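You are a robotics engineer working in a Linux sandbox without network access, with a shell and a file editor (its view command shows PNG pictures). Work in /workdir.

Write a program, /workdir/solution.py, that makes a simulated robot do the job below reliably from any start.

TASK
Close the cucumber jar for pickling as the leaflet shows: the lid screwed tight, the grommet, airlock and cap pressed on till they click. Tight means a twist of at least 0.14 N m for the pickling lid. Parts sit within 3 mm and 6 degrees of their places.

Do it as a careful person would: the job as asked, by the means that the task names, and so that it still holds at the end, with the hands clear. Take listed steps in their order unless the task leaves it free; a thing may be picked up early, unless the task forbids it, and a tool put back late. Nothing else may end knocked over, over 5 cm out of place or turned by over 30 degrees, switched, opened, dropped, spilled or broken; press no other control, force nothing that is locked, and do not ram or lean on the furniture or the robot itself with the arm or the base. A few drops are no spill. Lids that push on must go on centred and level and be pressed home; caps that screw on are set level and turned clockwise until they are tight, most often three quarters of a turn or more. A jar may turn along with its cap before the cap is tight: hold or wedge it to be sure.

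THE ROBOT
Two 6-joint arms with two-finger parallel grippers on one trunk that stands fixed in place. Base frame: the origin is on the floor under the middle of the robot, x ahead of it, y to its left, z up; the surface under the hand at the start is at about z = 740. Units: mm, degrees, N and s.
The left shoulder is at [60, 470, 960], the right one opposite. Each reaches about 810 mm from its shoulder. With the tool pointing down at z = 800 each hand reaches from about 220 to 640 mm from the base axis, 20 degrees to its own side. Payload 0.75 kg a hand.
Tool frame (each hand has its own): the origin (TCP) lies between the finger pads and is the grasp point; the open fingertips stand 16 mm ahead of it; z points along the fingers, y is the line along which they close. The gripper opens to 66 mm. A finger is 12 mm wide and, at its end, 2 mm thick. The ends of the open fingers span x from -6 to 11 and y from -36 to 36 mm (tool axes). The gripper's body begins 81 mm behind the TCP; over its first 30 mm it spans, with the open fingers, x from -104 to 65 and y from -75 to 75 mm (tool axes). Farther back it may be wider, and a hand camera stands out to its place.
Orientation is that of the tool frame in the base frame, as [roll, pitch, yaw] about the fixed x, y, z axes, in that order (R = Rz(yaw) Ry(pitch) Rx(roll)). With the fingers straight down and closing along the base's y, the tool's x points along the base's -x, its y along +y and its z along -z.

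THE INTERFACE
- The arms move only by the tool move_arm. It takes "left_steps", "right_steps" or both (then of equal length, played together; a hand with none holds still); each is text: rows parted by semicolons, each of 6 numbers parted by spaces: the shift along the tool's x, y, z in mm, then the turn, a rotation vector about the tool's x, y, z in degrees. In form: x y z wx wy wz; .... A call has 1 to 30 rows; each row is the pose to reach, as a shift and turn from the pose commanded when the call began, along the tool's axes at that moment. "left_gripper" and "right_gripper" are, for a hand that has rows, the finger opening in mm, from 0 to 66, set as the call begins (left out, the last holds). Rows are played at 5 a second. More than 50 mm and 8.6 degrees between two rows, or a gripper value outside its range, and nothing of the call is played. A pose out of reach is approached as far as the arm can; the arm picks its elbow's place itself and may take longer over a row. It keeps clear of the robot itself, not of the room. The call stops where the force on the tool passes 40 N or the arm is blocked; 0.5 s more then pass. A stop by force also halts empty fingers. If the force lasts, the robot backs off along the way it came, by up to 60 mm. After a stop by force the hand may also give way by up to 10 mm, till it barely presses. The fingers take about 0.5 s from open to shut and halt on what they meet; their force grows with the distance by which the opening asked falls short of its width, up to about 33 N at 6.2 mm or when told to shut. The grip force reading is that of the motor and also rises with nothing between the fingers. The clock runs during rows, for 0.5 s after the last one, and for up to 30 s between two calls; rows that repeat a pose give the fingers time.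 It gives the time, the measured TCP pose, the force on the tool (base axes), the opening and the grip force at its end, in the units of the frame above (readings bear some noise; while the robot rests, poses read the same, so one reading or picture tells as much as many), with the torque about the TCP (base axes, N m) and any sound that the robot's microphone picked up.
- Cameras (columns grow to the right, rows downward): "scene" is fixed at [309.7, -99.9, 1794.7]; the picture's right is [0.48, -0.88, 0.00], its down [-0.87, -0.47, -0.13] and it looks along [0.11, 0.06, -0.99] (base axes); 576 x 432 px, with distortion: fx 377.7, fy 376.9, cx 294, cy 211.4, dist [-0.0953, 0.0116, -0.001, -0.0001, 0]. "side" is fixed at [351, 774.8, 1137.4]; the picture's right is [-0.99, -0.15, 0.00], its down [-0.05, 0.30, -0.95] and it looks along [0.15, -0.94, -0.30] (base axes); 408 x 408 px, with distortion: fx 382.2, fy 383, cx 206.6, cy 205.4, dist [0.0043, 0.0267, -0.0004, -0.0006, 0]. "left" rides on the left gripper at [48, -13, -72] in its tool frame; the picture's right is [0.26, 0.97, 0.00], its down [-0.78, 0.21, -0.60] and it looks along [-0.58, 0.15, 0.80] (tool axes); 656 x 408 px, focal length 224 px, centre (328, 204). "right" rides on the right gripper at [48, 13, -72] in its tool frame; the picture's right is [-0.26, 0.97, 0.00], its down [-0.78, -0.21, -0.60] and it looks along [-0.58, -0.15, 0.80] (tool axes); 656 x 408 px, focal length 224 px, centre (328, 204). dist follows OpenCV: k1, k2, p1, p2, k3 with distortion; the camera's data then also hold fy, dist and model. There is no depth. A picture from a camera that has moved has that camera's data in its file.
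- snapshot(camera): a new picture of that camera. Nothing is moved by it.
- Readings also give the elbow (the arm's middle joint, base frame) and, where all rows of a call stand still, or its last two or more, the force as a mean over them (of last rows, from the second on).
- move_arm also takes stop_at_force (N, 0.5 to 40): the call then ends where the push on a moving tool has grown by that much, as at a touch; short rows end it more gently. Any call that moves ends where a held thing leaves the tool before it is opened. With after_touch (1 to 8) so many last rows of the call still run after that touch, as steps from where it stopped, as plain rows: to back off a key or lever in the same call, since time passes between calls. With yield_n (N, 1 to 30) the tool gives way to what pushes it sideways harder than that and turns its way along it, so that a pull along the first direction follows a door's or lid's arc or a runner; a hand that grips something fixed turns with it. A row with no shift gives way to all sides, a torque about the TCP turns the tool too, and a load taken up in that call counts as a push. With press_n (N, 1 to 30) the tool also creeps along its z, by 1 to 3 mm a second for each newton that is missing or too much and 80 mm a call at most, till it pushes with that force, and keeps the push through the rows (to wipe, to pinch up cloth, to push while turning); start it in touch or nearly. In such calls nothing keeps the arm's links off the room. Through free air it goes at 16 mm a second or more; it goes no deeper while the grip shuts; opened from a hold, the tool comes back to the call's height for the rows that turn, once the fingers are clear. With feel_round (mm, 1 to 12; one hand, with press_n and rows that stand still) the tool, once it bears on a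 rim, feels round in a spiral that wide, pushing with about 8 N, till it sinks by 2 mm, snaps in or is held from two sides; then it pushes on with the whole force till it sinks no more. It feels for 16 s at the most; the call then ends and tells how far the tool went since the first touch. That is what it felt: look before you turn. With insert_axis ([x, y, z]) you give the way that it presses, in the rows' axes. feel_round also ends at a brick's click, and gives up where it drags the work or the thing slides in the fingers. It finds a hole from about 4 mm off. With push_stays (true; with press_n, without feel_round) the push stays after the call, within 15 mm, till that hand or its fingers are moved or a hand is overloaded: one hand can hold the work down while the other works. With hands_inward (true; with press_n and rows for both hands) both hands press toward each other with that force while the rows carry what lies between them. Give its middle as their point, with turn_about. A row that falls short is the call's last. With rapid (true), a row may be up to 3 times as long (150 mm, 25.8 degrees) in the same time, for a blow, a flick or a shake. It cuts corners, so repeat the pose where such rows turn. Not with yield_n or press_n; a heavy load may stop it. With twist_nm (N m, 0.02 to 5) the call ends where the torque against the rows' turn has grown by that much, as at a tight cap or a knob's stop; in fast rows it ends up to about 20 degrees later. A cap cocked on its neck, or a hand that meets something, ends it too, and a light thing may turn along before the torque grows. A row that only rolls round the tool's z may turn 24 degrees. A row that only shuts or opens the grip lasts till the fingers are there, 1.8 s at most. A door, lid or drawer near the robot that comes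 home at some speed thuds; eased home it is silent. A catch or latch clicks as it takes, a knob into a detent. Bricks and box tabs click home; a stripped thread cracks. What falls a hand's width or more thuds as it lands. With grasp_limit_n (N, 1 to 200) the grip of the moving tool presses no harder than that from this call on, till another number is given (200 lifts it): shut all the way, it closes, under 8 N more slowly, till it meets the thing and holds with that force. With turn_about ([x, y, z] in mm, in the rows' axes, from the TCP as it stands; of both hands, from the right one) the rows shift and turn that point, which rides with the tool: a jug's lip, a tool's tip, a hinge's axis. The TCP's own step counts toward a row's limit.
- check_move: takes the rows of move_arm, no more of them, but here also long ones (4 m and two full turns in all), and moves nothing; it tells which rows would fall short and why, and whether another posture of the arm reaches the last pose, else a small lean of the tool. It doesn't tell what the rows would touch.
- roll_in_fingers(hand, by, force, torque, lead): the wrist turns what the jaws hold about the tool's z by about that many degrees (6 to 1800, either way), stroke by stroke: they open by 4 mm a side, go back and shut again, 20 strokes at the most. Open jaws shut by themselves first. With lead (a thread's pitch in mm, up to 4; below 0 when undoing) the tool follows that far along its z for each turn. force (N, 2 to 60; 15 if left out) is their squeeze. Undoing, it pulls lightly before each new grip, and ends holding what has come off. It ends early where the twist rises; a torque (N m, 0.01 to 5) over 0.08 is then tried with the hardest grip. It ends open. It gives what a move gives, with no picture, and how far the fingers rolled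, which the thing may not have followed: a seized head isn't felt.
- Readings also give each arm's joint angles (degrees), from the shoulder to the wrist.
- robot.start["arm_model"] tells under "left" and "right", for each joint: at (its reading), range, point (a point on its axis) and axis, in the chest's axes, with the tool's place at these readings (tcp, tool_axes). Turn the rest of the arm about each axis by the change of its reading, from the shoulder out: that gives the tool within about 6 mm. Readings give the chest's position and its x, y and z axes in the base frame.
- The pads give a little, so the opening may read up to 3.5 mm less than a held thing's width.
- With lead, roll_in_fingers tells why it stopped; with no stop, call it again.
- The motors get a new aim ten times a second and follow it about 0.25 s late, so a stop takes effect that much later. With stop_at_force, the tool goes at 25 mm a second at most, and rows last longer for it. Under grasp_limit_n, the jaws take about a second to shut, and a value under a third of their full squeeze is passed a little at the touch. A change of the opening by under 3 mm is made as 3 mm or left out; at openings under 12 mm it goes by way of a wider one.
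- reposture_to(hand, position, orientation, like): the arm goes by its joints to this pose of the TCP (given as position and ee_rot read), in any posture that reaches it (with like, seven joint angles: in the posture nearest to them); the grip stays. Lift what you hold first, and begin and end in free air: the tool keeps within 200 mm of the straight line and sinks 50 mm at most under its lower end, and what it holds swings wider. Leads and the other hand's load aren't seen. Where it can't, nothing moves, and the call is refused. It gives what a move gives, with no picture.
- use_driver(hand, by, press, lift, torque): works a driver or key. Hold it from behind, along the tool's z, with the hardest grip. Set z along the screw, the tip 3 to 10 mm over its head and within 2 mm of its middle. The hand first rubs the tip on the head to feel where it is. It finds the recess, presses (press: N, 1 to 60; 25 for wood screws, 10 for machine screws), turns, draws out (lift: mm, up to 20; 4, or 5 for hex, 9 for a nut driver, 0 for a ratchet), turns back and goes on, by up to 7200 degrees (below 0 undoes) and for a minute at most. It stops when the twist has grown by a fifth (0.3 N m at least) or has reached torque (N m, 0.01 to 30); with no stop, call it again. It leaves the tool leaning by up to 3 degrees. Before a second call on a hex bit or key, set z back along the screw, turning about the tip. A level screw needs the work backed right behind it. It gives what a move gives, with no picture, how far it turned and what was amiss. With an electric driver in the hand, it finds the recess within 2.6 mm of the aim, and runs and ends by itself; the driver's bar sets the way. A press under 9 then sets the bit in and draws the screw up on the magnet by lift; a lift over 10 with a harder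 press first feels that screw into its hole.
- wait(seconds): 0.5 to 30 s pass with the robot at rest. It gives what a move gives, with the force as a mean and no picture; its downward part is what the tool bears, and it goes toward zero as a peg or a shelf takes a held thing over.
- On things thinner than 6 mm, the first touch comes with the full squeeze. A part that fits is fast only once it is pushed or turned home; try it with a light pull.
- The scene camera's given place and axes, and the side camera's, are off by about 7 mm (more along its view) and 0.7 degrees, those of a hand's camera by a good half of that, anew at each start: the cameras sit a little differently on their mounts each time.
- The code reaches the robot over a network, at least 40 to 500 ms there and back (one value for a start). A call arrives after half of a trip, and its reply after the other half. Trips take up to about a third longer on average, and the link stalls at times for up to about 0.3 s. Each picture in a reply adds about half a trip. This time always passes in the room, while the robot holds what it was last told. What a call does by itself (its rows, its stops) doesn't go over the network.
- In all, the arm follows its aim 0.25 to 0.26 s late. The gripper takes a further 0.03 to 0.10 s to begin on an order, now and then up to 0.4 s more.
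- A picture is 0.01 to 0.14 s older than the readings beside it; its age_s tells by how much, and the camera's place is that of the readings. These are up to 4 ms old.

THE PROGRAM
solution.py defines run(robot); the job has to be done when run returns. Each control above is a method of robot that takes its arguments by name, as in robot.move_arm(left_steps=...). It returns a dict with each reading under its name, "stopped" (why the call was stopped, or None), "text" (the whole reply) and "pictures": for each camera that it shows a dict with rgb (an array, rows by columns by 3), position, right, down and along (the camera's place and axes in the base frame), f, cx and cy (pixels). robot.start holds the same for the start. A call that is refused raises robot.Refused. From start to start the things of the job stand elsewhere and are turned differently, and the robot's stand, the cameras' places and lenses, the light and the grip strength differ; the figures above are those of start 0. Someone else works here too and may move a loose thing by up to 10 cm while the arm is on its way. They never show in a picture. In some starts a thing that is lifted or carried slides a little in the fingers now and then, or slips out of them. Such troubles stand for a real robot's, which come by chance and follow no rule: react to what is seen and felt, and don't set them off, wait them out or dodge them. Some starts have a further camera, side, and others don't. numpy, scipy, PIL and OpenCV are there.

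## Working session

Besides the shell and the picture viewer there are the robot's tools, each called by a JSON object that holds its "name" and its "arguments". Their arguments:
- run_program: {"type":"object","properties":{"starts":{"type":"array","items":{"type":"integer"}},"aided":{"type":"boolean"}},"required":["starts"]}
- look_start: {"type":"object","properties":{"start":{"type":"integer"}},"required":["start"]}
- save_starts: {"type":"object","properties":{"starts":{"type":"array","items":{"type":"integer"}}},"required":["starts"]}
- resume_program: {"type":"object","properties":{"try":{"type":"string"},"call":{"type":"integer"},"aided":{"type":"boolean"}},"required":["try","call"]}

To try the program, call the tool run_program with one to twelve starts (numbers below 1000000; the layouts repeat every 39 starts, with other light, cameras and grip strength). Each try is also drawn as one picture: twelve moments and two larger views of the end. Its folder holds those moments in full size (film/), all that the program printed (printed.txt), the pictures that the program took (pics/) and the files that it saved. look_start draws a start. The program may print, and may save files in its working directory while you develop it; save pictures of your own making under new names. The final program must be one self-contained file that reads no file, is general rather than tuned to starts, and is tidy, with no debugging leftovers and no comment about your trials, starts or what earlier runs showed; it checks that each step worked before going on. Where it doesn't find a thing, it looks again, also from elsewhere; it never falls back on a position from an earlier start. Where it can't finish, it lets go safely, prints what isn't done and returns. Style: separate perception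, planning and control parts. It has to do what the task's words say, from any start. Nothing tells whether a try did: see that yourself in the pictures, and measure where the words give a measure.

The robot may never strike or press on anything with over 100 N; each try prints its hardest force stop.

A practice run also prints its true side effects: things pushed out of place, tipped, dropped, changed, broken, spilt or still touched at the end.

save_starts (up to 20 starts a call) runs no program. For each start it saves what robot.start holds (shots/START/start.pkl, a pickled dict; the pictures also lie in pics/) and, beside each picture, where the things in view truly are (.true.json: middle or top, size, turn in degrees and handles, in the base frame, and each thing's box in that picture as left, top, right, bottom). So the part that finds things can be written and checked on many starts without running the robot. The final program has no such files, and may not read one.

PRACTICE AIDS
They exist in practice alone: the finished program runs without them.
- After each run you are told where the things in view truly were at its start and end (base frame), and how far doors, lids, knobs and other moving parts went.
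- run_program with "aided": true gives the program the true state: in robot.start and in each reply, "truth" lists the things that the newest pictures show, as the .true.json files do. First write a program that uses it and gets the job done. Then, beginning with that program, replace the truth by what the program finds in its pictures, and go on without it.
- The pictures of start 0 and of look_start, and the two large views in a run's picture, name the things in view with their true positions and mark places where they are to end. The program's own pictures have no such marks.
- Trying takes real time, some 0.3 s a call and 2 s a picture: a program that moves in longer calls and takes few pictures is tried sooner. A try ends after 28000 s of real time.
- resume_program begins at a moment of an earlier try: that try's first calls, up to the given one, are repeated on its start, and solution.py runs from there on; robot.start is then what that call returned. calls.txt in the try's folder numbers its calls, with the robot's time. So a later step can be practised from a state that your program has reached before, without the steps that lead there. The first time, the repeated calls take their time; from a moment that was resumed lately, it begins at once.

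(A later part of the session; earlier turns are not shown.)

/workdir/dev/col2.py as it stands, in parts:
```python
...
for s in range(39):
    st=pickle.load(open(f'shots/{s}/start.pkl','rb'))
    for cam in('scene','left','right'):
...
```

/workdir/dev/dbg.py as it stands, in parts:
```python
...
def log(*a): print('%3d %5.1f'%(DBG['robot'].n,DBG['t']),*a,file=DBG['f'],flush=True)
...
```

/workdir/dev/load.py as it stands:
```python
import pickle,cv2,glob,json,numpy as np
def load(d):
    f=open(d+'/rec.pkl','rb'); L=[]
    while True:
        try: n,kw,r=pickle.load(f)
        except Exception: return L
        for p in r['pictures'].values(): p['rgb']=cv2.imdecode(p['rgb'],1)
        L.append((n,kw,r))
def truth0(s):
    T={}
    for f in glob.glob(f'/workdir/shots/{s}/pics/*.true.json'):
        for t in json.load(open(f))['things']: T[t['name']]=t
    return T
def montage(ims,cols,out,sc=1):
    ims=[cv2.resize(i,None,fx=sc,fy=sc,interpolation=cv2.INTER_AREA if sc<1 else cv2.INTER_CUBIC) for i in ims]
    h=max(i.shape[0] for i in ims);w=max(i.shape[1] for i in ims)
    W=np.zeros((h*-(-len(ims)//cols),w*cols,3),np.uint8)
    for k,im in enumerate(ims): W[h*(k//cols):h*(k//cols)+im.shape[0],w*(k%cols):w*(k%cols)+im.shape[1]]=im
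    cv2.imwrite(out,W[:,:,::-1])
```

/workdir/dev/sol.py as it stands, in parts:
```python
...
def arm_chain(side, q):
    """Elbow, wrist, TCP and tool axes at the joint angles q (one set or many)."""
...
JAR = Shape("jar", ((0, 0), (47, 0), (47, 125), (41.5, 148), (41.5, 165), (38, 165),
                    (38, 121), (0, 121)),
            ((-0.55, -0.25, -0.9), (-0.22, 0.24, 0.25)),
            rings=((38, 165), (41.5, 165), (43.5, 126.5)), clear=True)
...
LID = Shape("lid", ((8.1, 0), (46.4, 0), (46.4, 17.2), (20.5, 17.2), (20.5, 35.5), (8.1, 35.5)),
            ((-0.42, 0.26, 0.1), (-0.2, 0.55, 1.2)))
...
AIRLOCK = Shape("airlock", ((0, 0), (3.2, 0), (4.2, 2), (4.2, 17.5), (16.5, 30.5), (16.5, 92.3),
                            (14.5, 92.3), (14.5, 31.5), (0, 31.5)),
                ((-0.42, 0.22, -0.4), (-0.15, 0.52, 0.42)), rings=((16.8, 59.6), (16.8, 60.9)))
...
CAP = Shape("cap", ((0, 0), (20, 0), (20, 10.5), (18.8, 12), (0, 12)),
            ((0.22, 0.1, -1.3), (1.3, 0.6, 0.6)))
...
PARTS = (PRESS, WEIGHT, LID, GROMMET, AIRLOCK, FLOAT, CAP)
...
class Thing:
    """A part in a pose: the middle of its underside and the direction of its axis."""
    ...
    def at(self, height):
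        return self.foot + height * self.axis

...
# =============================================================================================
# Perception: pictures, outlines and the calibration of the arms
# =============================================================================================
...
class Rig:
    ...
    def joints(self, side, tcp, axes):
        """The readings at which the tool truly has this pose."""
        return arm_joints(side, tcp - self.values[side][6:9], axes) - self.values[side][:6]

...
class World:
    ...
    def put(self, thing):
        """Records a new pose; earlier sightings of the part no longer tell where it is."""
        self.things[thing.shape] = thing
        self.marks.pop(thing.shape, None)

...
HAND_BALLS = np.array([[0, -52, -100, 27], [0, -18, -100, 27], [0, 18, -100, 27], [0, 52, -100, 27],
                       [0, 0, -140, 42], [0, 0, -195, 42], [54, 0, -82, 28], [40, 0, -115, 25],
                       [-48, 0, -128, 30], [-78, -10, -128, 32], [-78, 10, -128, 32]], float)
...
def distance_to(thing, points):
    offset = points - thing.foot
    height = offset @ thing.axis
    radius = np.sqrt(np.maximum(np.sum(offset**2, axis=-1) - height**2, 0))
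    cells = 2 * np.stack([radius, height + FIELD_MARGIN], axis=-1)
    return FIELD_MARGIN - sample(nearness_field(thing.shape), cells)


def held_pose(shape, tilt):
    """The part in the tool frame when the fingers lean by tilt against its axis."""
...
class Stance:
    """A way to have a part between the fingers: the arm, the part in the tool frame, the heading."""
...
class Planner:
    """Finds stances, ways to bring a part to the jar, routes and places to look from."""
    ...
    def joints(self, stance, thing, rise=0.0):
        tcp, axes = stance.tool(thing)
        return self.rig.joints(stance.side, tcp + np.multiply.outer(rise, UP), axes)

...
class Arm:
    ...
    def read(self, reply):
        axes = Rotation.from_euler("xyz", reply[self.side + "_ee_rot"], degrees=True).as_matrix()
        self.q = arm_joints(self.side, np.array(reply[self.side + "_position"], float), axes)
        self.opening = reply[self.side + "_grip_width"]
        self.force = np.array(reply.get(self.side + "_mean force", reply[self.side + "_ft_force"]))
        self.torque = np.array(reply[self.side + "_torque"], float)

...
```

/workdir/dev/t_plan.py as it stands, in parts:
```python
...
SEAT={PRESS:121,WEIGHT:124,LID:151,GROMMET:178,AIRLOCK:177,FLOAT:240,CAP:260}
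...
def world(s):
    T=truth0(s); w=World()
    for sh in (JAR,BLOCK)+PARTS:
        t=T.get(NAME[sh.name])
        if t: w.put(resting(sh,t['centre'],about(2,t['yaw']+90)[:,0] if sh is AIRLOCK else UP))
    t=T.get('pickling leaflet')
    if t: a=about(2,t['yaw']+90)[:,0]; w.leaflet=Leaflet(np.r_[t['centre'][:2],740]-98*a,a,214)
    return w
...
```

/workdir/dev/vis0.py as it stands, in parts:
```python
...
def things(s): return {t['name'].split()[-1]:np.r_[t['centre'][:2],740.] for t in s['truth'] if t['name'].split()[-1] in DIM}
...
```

```bash
cd /workdir && cat > /tmp/b.py <<'E'
import sys; sys.path.insert(0,'dev')
from t_plan import *
np.set_printoptions(precision=0,suppress=True,linewidth=160)
w=world(35); P=Planner(w); sh=CAP
for p in PARTS[:6]: w.put(Thing(p,w.things[JAR].at(SEAT[p]))); w.stack.append(p)
for t,h in ((36,60),(-36,243),(36,54),(30,50)):
    held=held_pose(CAP,t); q=P.joints(Stance('right',held,h),w.things[CAP]); e,wr,tcp,ax=arm_chain('right',q)
    pts=np.vstack([tcp+HAND_BALLS[:,:3]@ax.T,[wr+s*(e-wr) for s in (.2,.4,.7)]]); r=np.r_[HAND_BALLS[:,3],38,38,38]
    print(t,h,q,wr); 
    for s in (JAR,LID,AIRLOCK): print('  ',s.name,distance_to(w.things[s],pts[None])[0]-r)
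import pickle
ims=[]
for s in range(39):
    st=pickle.load(open(f'shots/{s}/start.pkl','rb'))
    if 'side' in st['pictures'] and len(ims)<2: ims.append(st['pictures']['side']['rgb'])
ims.append(cv2.imread('runs/019_start12/film.png')[:,:,::-1][:408,:820])
montage([(255*(i/255.)**.6).astype(np.uint8) for i in ims[:2]],2,'/tmp/m.png',1.4)
E
python3 /tmp/b.py | sed 's/np.float64//g; s/array//g' | cut -c1-900
```

```text
36 60 [ 33.  69.  38.  23.  42. -40.] [ 552. -147.  924.]
   jar [53. 52. 25.  6. 11.  6. 19. 19. 50. 48. 48.  8. 37. 42.]
   lid [53. 53. 44. 31. 13.  1. 52. 49. 50. 48. 48.  3. 32. 42.]
   airlock [53. 53. 53. 53. 38. 34. 52. 55. 50. 48. 48. 17. 40. 42.]
-36 243 [ 33.  69.  38.  26.  44. 135.] [ 556. -153.  921.]
   jar [ 1. 24. 53. 53. 13. 12. 52. 55. 16.  5. 25. 11. 39. 42.]
   lid [31. 45. 53. 53. 16.  6. 52. 55. 43. 48. 48.  5. 34. 42.]
   airlock [53. 53. 53. 53. 38. 38. 52. 55. 50. 48. 48. 25. 42. 42.]
36 54 [ 34.  67.  42.  19.  38. -31.] [ 541. -140.  924.]
   jar [53. 46. 22.  9.  3. -6. 10.  9. 50. 48. 48.  4. 38. 42.]
   lid [ 53.  53.  42.  33.   5. -12.  52.  43.  48.  48.  48.  -0.  32.  42.]
   airlock [53. 53. 53. 53. 38. 22. 52. 55. 50. 48. 48.  7. 37. 42.]
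30 50 [ 36.  73.  27.   9.  51. -18.] [ 546. -120.  935.]
   jar [53. 49. 30. 22. 11.  2.  8.  8. 50. 48. 48.  4. 24. 42.]
   lid [53. 53. 44. 38.  9. -4. 52. 35. 50. 48. 48. -5. 19. 42.]
   airlock [53. 53. 53. 53. 38. 22. 52. 55. 50. 48. 48. -7. 21. 42.]
```

View /tmp/m.png

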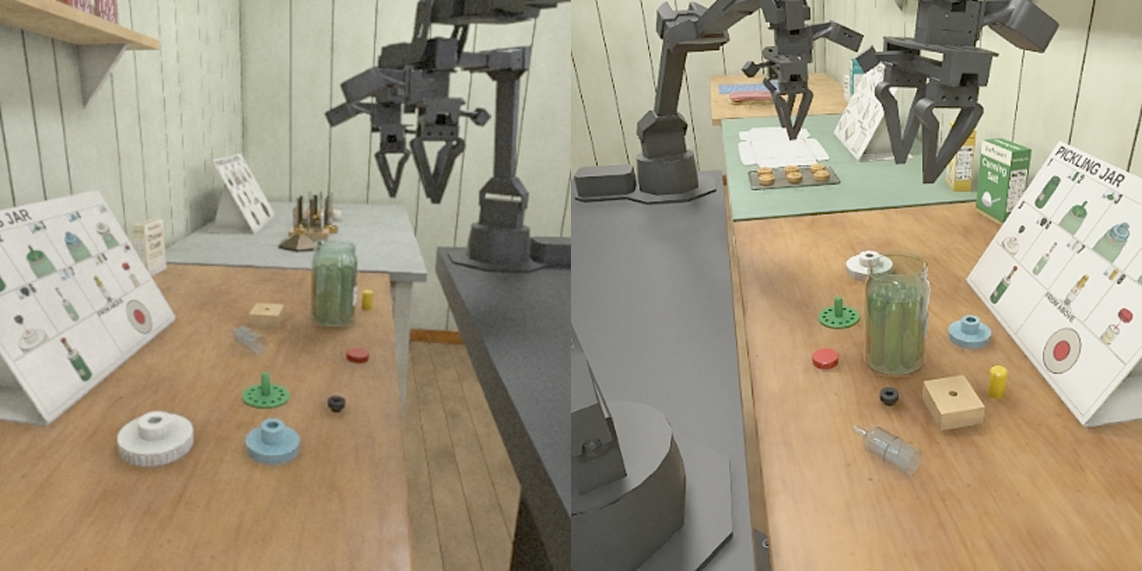

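```bash
cd /workdir; for s in 2 4 9 12; do grep "fit p[0-9]* jar" runs/019_start$s/log.txt | awk -v s=$s '{$1=s;$2="";print}' | cut -c1-90; done; python3 - <<'E'
import sys,re; sys.path.insert(0,'/workdir/dev')
from load import *
ims=[]
for s in (2,4,9):
    ns=sorted({int(m) for m in re.findall(r'fit p(\d+) jar',open(f'runs/019_start{s}/log.txt').read())})
    for n in ns[:2]: ims.append(cv2.imread(f'runs/019_start{s}/p%03d.png'%n)[:260,130:530,::-1])
montage(ims[:6],3,'/tmp/m.png',1.2)
E
```

```text
2  fit p26 jar 0.64/0.63/0.73 d [ 1.5 1.3 -1. ] 0.0 deg foot [511.5 -75.9 739. ]
2  fit p26 jar 0.65/0.63/0.73 d [-0.4 -0.1 -0.2] 0.0 deg foot [511.2 -75.9 738.9]
4  fit p27 jar 0.87/0.90/0.66 d [ 1.9 -0. -0.1] 0.0 deg foot [351.2 -94.9 739.9]
4  fit p27 jar 0.86/0.89/0.66 d [-0.2 0.4 -0.5] 0.0 deg foot [351. -94.5 739.4]
4  fit p55 jar 0.69/0.66/0.46 d [-3. 2.9 -0.7] 0.0 deg foot [348.1 -91.6 738.7]
4  fit p55 jar 0.81/0.69/0.43 d [ 0.9 -1.2 -0.3] 0.0 deg foot [349. -92.8 738.3]
4  fit p79 jar 0.45/0.64/0.63 d [ 6.5 -3.6 -1.4] 0.0 deg foot [355.4 -96.4 736.9] BAD
9  fit p29 jar 0.82/0.77/0.79 d [ 0.3 -0.7 -0.1] 0.0 deg foot [ 340.1 -134.6 739.9]
9  fit p29 jar 0.82/0.77/0.79 d [ 0. -0. -0.] 0.0 deg foot [ 340.1 -134.6 739.9]
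9  fit p73 jar 0.85/0.67/0.58 d [ 0.1 0.1 -0.2] 0.0 deg foot [ 340.2 -134.5 739.7]
9  fit p73 jar 0.85/0.67/0.58 d [ 0. -0. -0.] 0.0 deg foot [ 340.3 -134.5 739.7]
12  fit p26 jar 0.76/0.70/0.62 d [-1.8 -1.8 -2. ] 0.0 deg foot [386.7 -47.1 738. ]
12  fit p26 jar 0.78/0.70/0.62 d [ 0.4 0.1 -0.3] 0.0 deg foot [387.1 -46.9 737.7]
```

View /tmp/m.png

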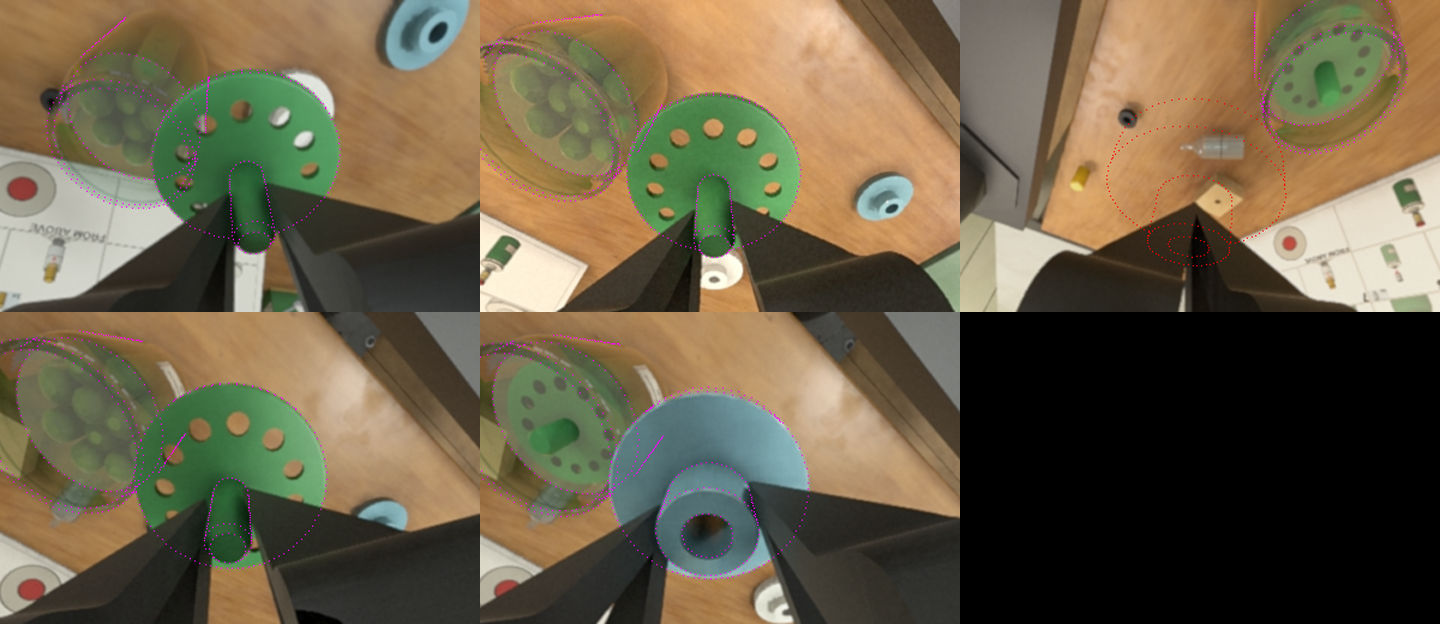

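```bash
cd /workdir && ls dev dev/src && wc -l dev/src/*.py dev/*.py
```

```text
dev:
act.py
ba.py
base0.py
build.py
col.py
col2.py
dbg.py
exp.py
exp_servo.py
exp_survey.py
fing.py
kin.py
kin2.py
load.py
meas.py
mock.py
mont.py
pnp.py
rec.py
rig0.pkl
sol.py
src
stiff.py
summ.py
t_fing.py
t_jar.py
t_joint.py
t_k.py
t_plan.py
t_prof.py
t_rings.py
t_rings2.py
t_rings3.py
t_stand.py
t_survey.py
t_world.py
vis0.py

dev/src:
10_geometry.py
15_parts.py
20_perception.py
25_world.py
30_planning.py
40_control.py
50_job.py
   115 dev/src/10_geometry.py
    96 dev/src/15_parts.py
   459 dev/src/20_perception.py
   135 dev/src/25_world.py
   298 dev/src/30_planning.py
   161 dev/src/40_control.py
   271 dev/src/50_job.py
    27 dev/act.py
    38 dev/ba.py
    76 dev/base0.py
     8 dev/build.py
    17 dev/col.py
    25 dev/col2.py
    62 dev/dbg.py
    10 dev/exp.py
    34 dev/exp_servo.py
    12 dev/exp_survey.py
    51 dev/fing.py
    22 dev/kin.py
    24 dev/kin2.py
    19 dev/load.py
    30 dev/meas.py
   100 dev/mock.py
    20 dev/mont.py
    36 dev/pnp.py
    13 dev/rec.py
  1546 dev/sol.py
    14 dev/stiff.py
     6 dev/summ.py
     7 dev/t_fing.py
     7 dev/t_jar.py
    13 dev/t_joint.py
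     6 dev/t_k.py
    26 dev/t_plan.py
    64 dev/t_prof.py
    18 dev/t_rings.py
    19 dev/t_rings2.py
    25 dev/t_rings3.py
    16 dev/t_stand.py
    58 dev/t_survey.py
    14 dev/t_world.py
   121 dev/vis0.py
  4119 total
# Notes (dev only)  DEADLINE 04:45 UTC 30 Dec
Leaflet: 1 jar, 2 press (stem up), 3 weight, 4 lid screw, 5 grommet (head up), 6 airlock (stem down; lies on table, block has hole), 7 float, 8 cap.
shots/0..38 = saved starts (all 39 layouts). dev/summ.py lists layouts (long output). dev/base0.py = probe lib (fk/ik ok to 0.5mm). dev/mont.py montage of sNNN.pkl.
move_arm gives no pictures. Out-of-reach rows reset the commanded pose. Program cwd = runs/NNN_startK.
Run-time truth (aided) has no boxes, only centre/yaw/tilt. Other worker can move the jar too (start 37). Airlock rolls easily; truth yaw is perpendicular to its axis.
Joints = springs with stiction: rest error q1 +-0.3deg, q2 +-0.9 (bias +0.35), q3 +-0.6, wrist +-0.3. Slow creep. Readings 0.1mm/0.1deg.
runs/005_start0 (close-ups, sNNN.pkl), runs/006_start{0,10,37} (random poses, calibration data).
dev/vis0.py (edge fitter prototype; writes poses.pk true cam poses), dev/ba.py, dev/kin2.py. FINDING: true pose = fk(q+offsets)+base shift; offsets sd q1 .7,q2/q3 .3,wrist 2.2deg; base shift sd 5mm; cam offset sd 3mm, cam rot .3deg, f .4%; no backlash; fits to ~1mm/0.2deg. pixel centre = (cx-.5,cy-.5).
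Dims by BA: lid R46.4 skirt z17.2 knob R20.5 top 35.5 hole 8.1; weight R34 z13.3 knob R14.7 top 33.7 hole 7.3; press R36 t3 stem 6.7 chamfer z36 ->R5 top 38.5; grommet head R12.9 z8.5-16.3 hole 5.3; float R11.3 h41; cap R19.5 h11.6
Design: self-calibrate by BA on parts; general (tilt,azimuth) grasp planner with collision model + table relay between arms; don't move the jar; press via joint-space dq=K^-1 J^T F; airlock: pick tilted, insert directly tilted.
runs/008_start0: s0-4 finger openings 66,50,34,18,0; s5-9 side views lid,weight,grommet,press,airlock; s10-19 gripper; s20-22 jar; s23 airlock. Stiffness Nm/rad ~ q1 86,q2 265,q3 120-150,q5 100 (dev/stiff.py). Plain Cartesian push gives 40-100% lateral force. Wrist singular near tilt 45 at table height (use |q4|<=90 branch).
```

```bash
cd /workdir && cat dev/src/00*.py dev/src/10_geometry.py dev/src/15_parts.py
```

```text
"""Closes the cucumber jar for pickling: press, weight, lid, grommet, airlock, float, cap.

The file has five parts: geometry, perception, planning, control and the job itself.
Lengths are in mm, angles in degrees, forces in N and torques in N m.
"""
from copy import copy
from dataclasses import dataclass, field, replace
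from functools import cache
from itertools import product

import cv2
import numpy as np
from scipy.linalg import block_diag
from scipy.spatial.transform import Rotation

# =============================================================================================
# Geometry: rotations, the arms and the parts
# =============================================================================================

UP = np.array([0.0, 0.0, 1.0])
SIDES = {"left": -1, "right": 1}
JOINT_MIN = np.array([-175.0, -104.0, 2.0, -175.0, -105.0, -175.0])
JOINT_MAX = np.array([175.0, 70.0, 178.0, 175.0, 126.0, 175.0])
UPPER_ARM = np.array([60.0, 0.0, 300.0])
FOREARM = 300.0
WRIST_TO_TCP = 199.7


class Trouble(Exception):
    """A step did not work out; the message says what was seen or felt."""


def unit(v):
    return v / np.maximum(np.linalg.norm(v, axis=-1, keepdims=True), 1e-9)


def turn(rotvec):
    return Rotation.from_rotvec(rotvec, degrees=True).as_matrix()


def rotvec_of(matrix):
    return Rotation.from_matrix(matrix).as_rotvec(degrees=True)


def about(axis, angle):
    """Rotation matrices about the x (0), y (1) or z (2) axis, for one angle or many."""
    a = np.radians(angle)
    i, j = (axis + 1) % 3, (axis + 2) % 3
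    m = np.zeros(np.shape(a) + (3, 3))
    m[..., axis, axis] = 1.0
    m[..., i, i] = m[..., j, j] = np.cos(a)
    m[..., j, i] = np.sin(a)
    m[..., i, j] = -np.sin(a)
    return m


def frame_along(axis):
    """A rotation whose z is the given axis."""
    z = unit(np.asarray(axis, float))
    x = unit(np.cross([0.0, 1.0, 0.0] if abs(z[1]) < 0.9 else [1.0, 0.0, 0.0], z))
    return np.column_stack([x, np.cross(z, x), z])


def angle_between(a, b):
    return np.degrees(np.arccos(np.clip(np.sum(unit(a) * unit(b), axis=-1), -1, 1)))


def bearing(v):
    return np.degrees(np.arctan2(v[..., 1], v[..., 0]))


def hand_axes(heading, tilt):
    """Tool axes with a level closing line, the fingers leaning by tilt toward the heading."""
    return about(2, heading) @ about(1, 180.0 - np.asarray(tilt, float))


def shoulder(side):
    return np.array([60.0, -470.0 * SIDES[side], 960.0])


def arm_chain(side, q):
    """Elbow, wrist, TCP and tool axes at the joint angles q (one set or many)."""
    s = SIDES[side]
    axes = about(2, s * q[..., 0]) @ about(1, q[..., 1])
    elbow = shoulder(side) + axes @ UPPER_ARM
    axes = axes @ about(1, q[..., 2])
    wrist = elbow + FOREARM * axes[..., 2]
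    axes = axes @ about(2, s * q[..., 3]) @ about(1, q[..., 4]) @ about(2, s * q[..., 5])
    return elbow, wrist, wrist + WRIST_TO_TCP * axes[..., 2], axes


def arm_joints(side, tcp, axes):
    """Joint angles, elbow up and wrist bent forward, for tool poses; NaN where out of reach."""
    s = SIDES[side]
    wrist = tcp - WRIST_TO_TCP * axes[..., 2] - shoulder(side)
    upper = np.linalg.norm(UPPER_ARM)
    crank = np.degrees(np.arctan2(UPPER_ARM[0], UPPER_ARM[2]))
    cosine = (np.sum(wrist**2, axis=-1) - upper**2 - FOREARM**2) / (2 * upper * FOREARM)
    bend = np.arccos(np.where(np.abs(cosine) <= 1, cosine, np.nan))
    lean = np.arctan2(np.hypot(wrist[..., 0], wrist[..., 1]), wrist[..., 2])
    lean = lean - np.arctan2(FOREARM * np.sin(bend), upper + FOREARM * np.cos(bend))
    waist, lift, elbow = bearing(wrist), np.degrees(lean) - crank, np.degrees(bend) + crank
    m = np.swapaxes(about(2, waist) @ about(1, lift + elbow), -1, -2) @ axes
    roll = np.degrees(np.arctan2(m[..., 1, 2], m[..., 0, 2]))
    pitch = np.degrees(np.arccos(np.clip(m[..., 2, 2], -1, 1)))
    spin = np.degrees(np.arctan2(m[..., 2, 1], -m[..., 2, 0]))
    return np.stack([s * waist, lift, elbow, s * roll, pitch, s * spin], axis=-1)


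def arm_jacobian(side, q, point=(0.0, 0.0, 0.0)):
    """Shift (mm) of a point of the tool and turn (degrees) of the tool, per degree of each joint."""
    _, _, tcp, axes = arm_chain(side, q + np.vstack([np.zeros(6), 1e-3 * np.eye(6)]))
    places = tcp + axes @ np.asarray(point, float)
    return 1e3 * np.hstack([places[1:] - places[0], rotvec_of(axes[1:] @ axes[0].T)]).T

TABLE_Z = 740.0


@dataclass(frozen=True)
class Shape:
    """A round part: its section as (radius, height) corners, and the range of its colour.

    The colour is given against the table's wood, as lowest and highest values of
    log(red / green), log(blue / green) and log(green). Rings are further circles that show
    as edges; of a clear part only they and the flanks do.
    """
    name: str
    profile: tuple
    colour: tuple
    rings: tuple = ()
    clear: bool = False

    @property
    def radius(self):
        return max(r for r, _ in self.profile)

    @property
    def height(self):
        return max(z for _, z in self.profile)


WOOD_COLOUR = ((-0.15, -0.2, -1.0), (0.15, 0.24, 0.5))
WHITE_COLOUR = ((-0.42, 0.26, 0.25), (-0.2, 0.55, 1.2))
JAR = Shape("jar", ((0, 0), (47, 0), (47, 125), (41.5, 148), (41.5, 165), (38, 165),
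                    (38, 121), (0, 121)),
            ((-0.55, -0.25, -0.9), (-0.22, 0.24, 0.25)),
            rings=((38, 165), (41.5, 165), (43.5, 126.5)), clear=True)
PRESS = Shape("press", ((0, 0), (36, 0), (36, 3), (6.7, 3), (6.7, 36), (5, 38.5), (0, 38.5)),
              ((-1.4, -0.45, -1.0), (-0.58, 0.22, 0.7)))
WEIGHT = Shape("weight", ((7.3, 0), (34, 0), (34, 13.3), (14.7, 13.3), (14.7, 33.7), (7.3, 33.7)),
               ((-0.9, 0.35, -0.8), (-0.45, 0.7, 0.9)))
LID = Shape("lid", ((8.1, 0), (46.4, 0), (46.4, 17.2), (20.5, 17.2), (20.5, 35.5), (8.1, 35.5)),
            ((-0.42, 0.26, 0.1), (-0.2, 0.55, 1.2)))
GROMMET = Shape("grommet", ((5.2, 0), (7.5, 0), (7.5, 8.6), (12.9, 8.6), (12.9, 15.6), (11.9, 16.8),
                            (5.2, 16.8)),
                ((-0.45, 0.2, -2.6), (-0.05, 0.65, -0.6)))
AIRLOCK = Shape("airlock", ((0, 0), (3.2, 0), (4.2, 2), (4.2, 17.5), (16.5, 30.5), (16.5, 92.3),
                            (14.5, 92.3), (14.5, 31.5), (0, 31.5)),
                ((-0.42, 0.22, -0.4), (-0.15, 0.52, 0.42)), rings=((16.8, 59.6), (16.8, 60.9)))
FLOAT = Shape("float", ((0, 0), (11.5, 0), (11.5, 39.4), (9.5, 41.6), (0, 41.6)),
              ((-0.4, -1.8, -0.7), (0.1, -0.32, 1.0)))
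CAP = Shape("cap", ((0, 0), (20, 0), (20, 10.5), (18.8, 12), (0, 12)),
            ((0.22, 0.1, -1.3), (1.3, 0.6, 0.6)))
BLOCK = Shape("block", ((0, 0), (35, 0), (35, 28), (0, 28)),
              ((-0.27, -0.03, 0.3), (-0.08, 0.2, 0.9)))
PARTS = (PRESS, WEIGHT, LID, GROMMET, AIRLOCK, FLOAT, CAP)


@dataclass(frozen=True)
class Thing:
    """A part in a pose: the middle of its underside and the direction of its axis."""
    shape: Shape
    foot: np.ndarray
    axis: np.ndarray = field(default_factory=UP.copy)

    def at(self, height):
        return self.foot + height * self.axis

    @property
    def middle(self):
        return self.at(self.shape.height / 2)

    def moved(self, shift):
        return replace(self, foot=self.foot + shift)

    def carried(self, place, axes):
        """This thing, given in a frame with that place and those axes, in the outer frame."""
        return Thing(self.shape, place + axes @ self.foot, axes @ self.axis)

    def seen_from(self, place, axes):
        return self.carried(-place @ axes, axes.T)

    def points(self, radius, height, angle):
        local = np.stack(np.broadcast_arrays(radius * np.cos(angle), radius * np.sin(angle),
                                             height), axis=-1)
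        return self.foot + local @ frame_along(self.axis).T

    def hull(self, count=12):
        """Points round each corner of the section."""
        radius, height = np.array(self.shape.profile, float).T[:, :, None]
        return self.points(radius, height, np.linspace(0, 2 * np.pi, count, endpoint=False))


def level_axes(count, lean=90.0):
    return list(about(2, np.arange(count) * 360.0 / count) @ about(1, lean)[:, 2])


def resting(shape, xy, axis=UP):
    """The part on the table, its middle over xy."""
    thing = Thing(shape, -axis * shape.height / 2, axis)
    return thing.moved(np.r_[xy[0], xy[1], TABLE_Z - thing.hull(72)[..., 2].min()])cat: 'dev/src/00*.py': No such file or directory
```

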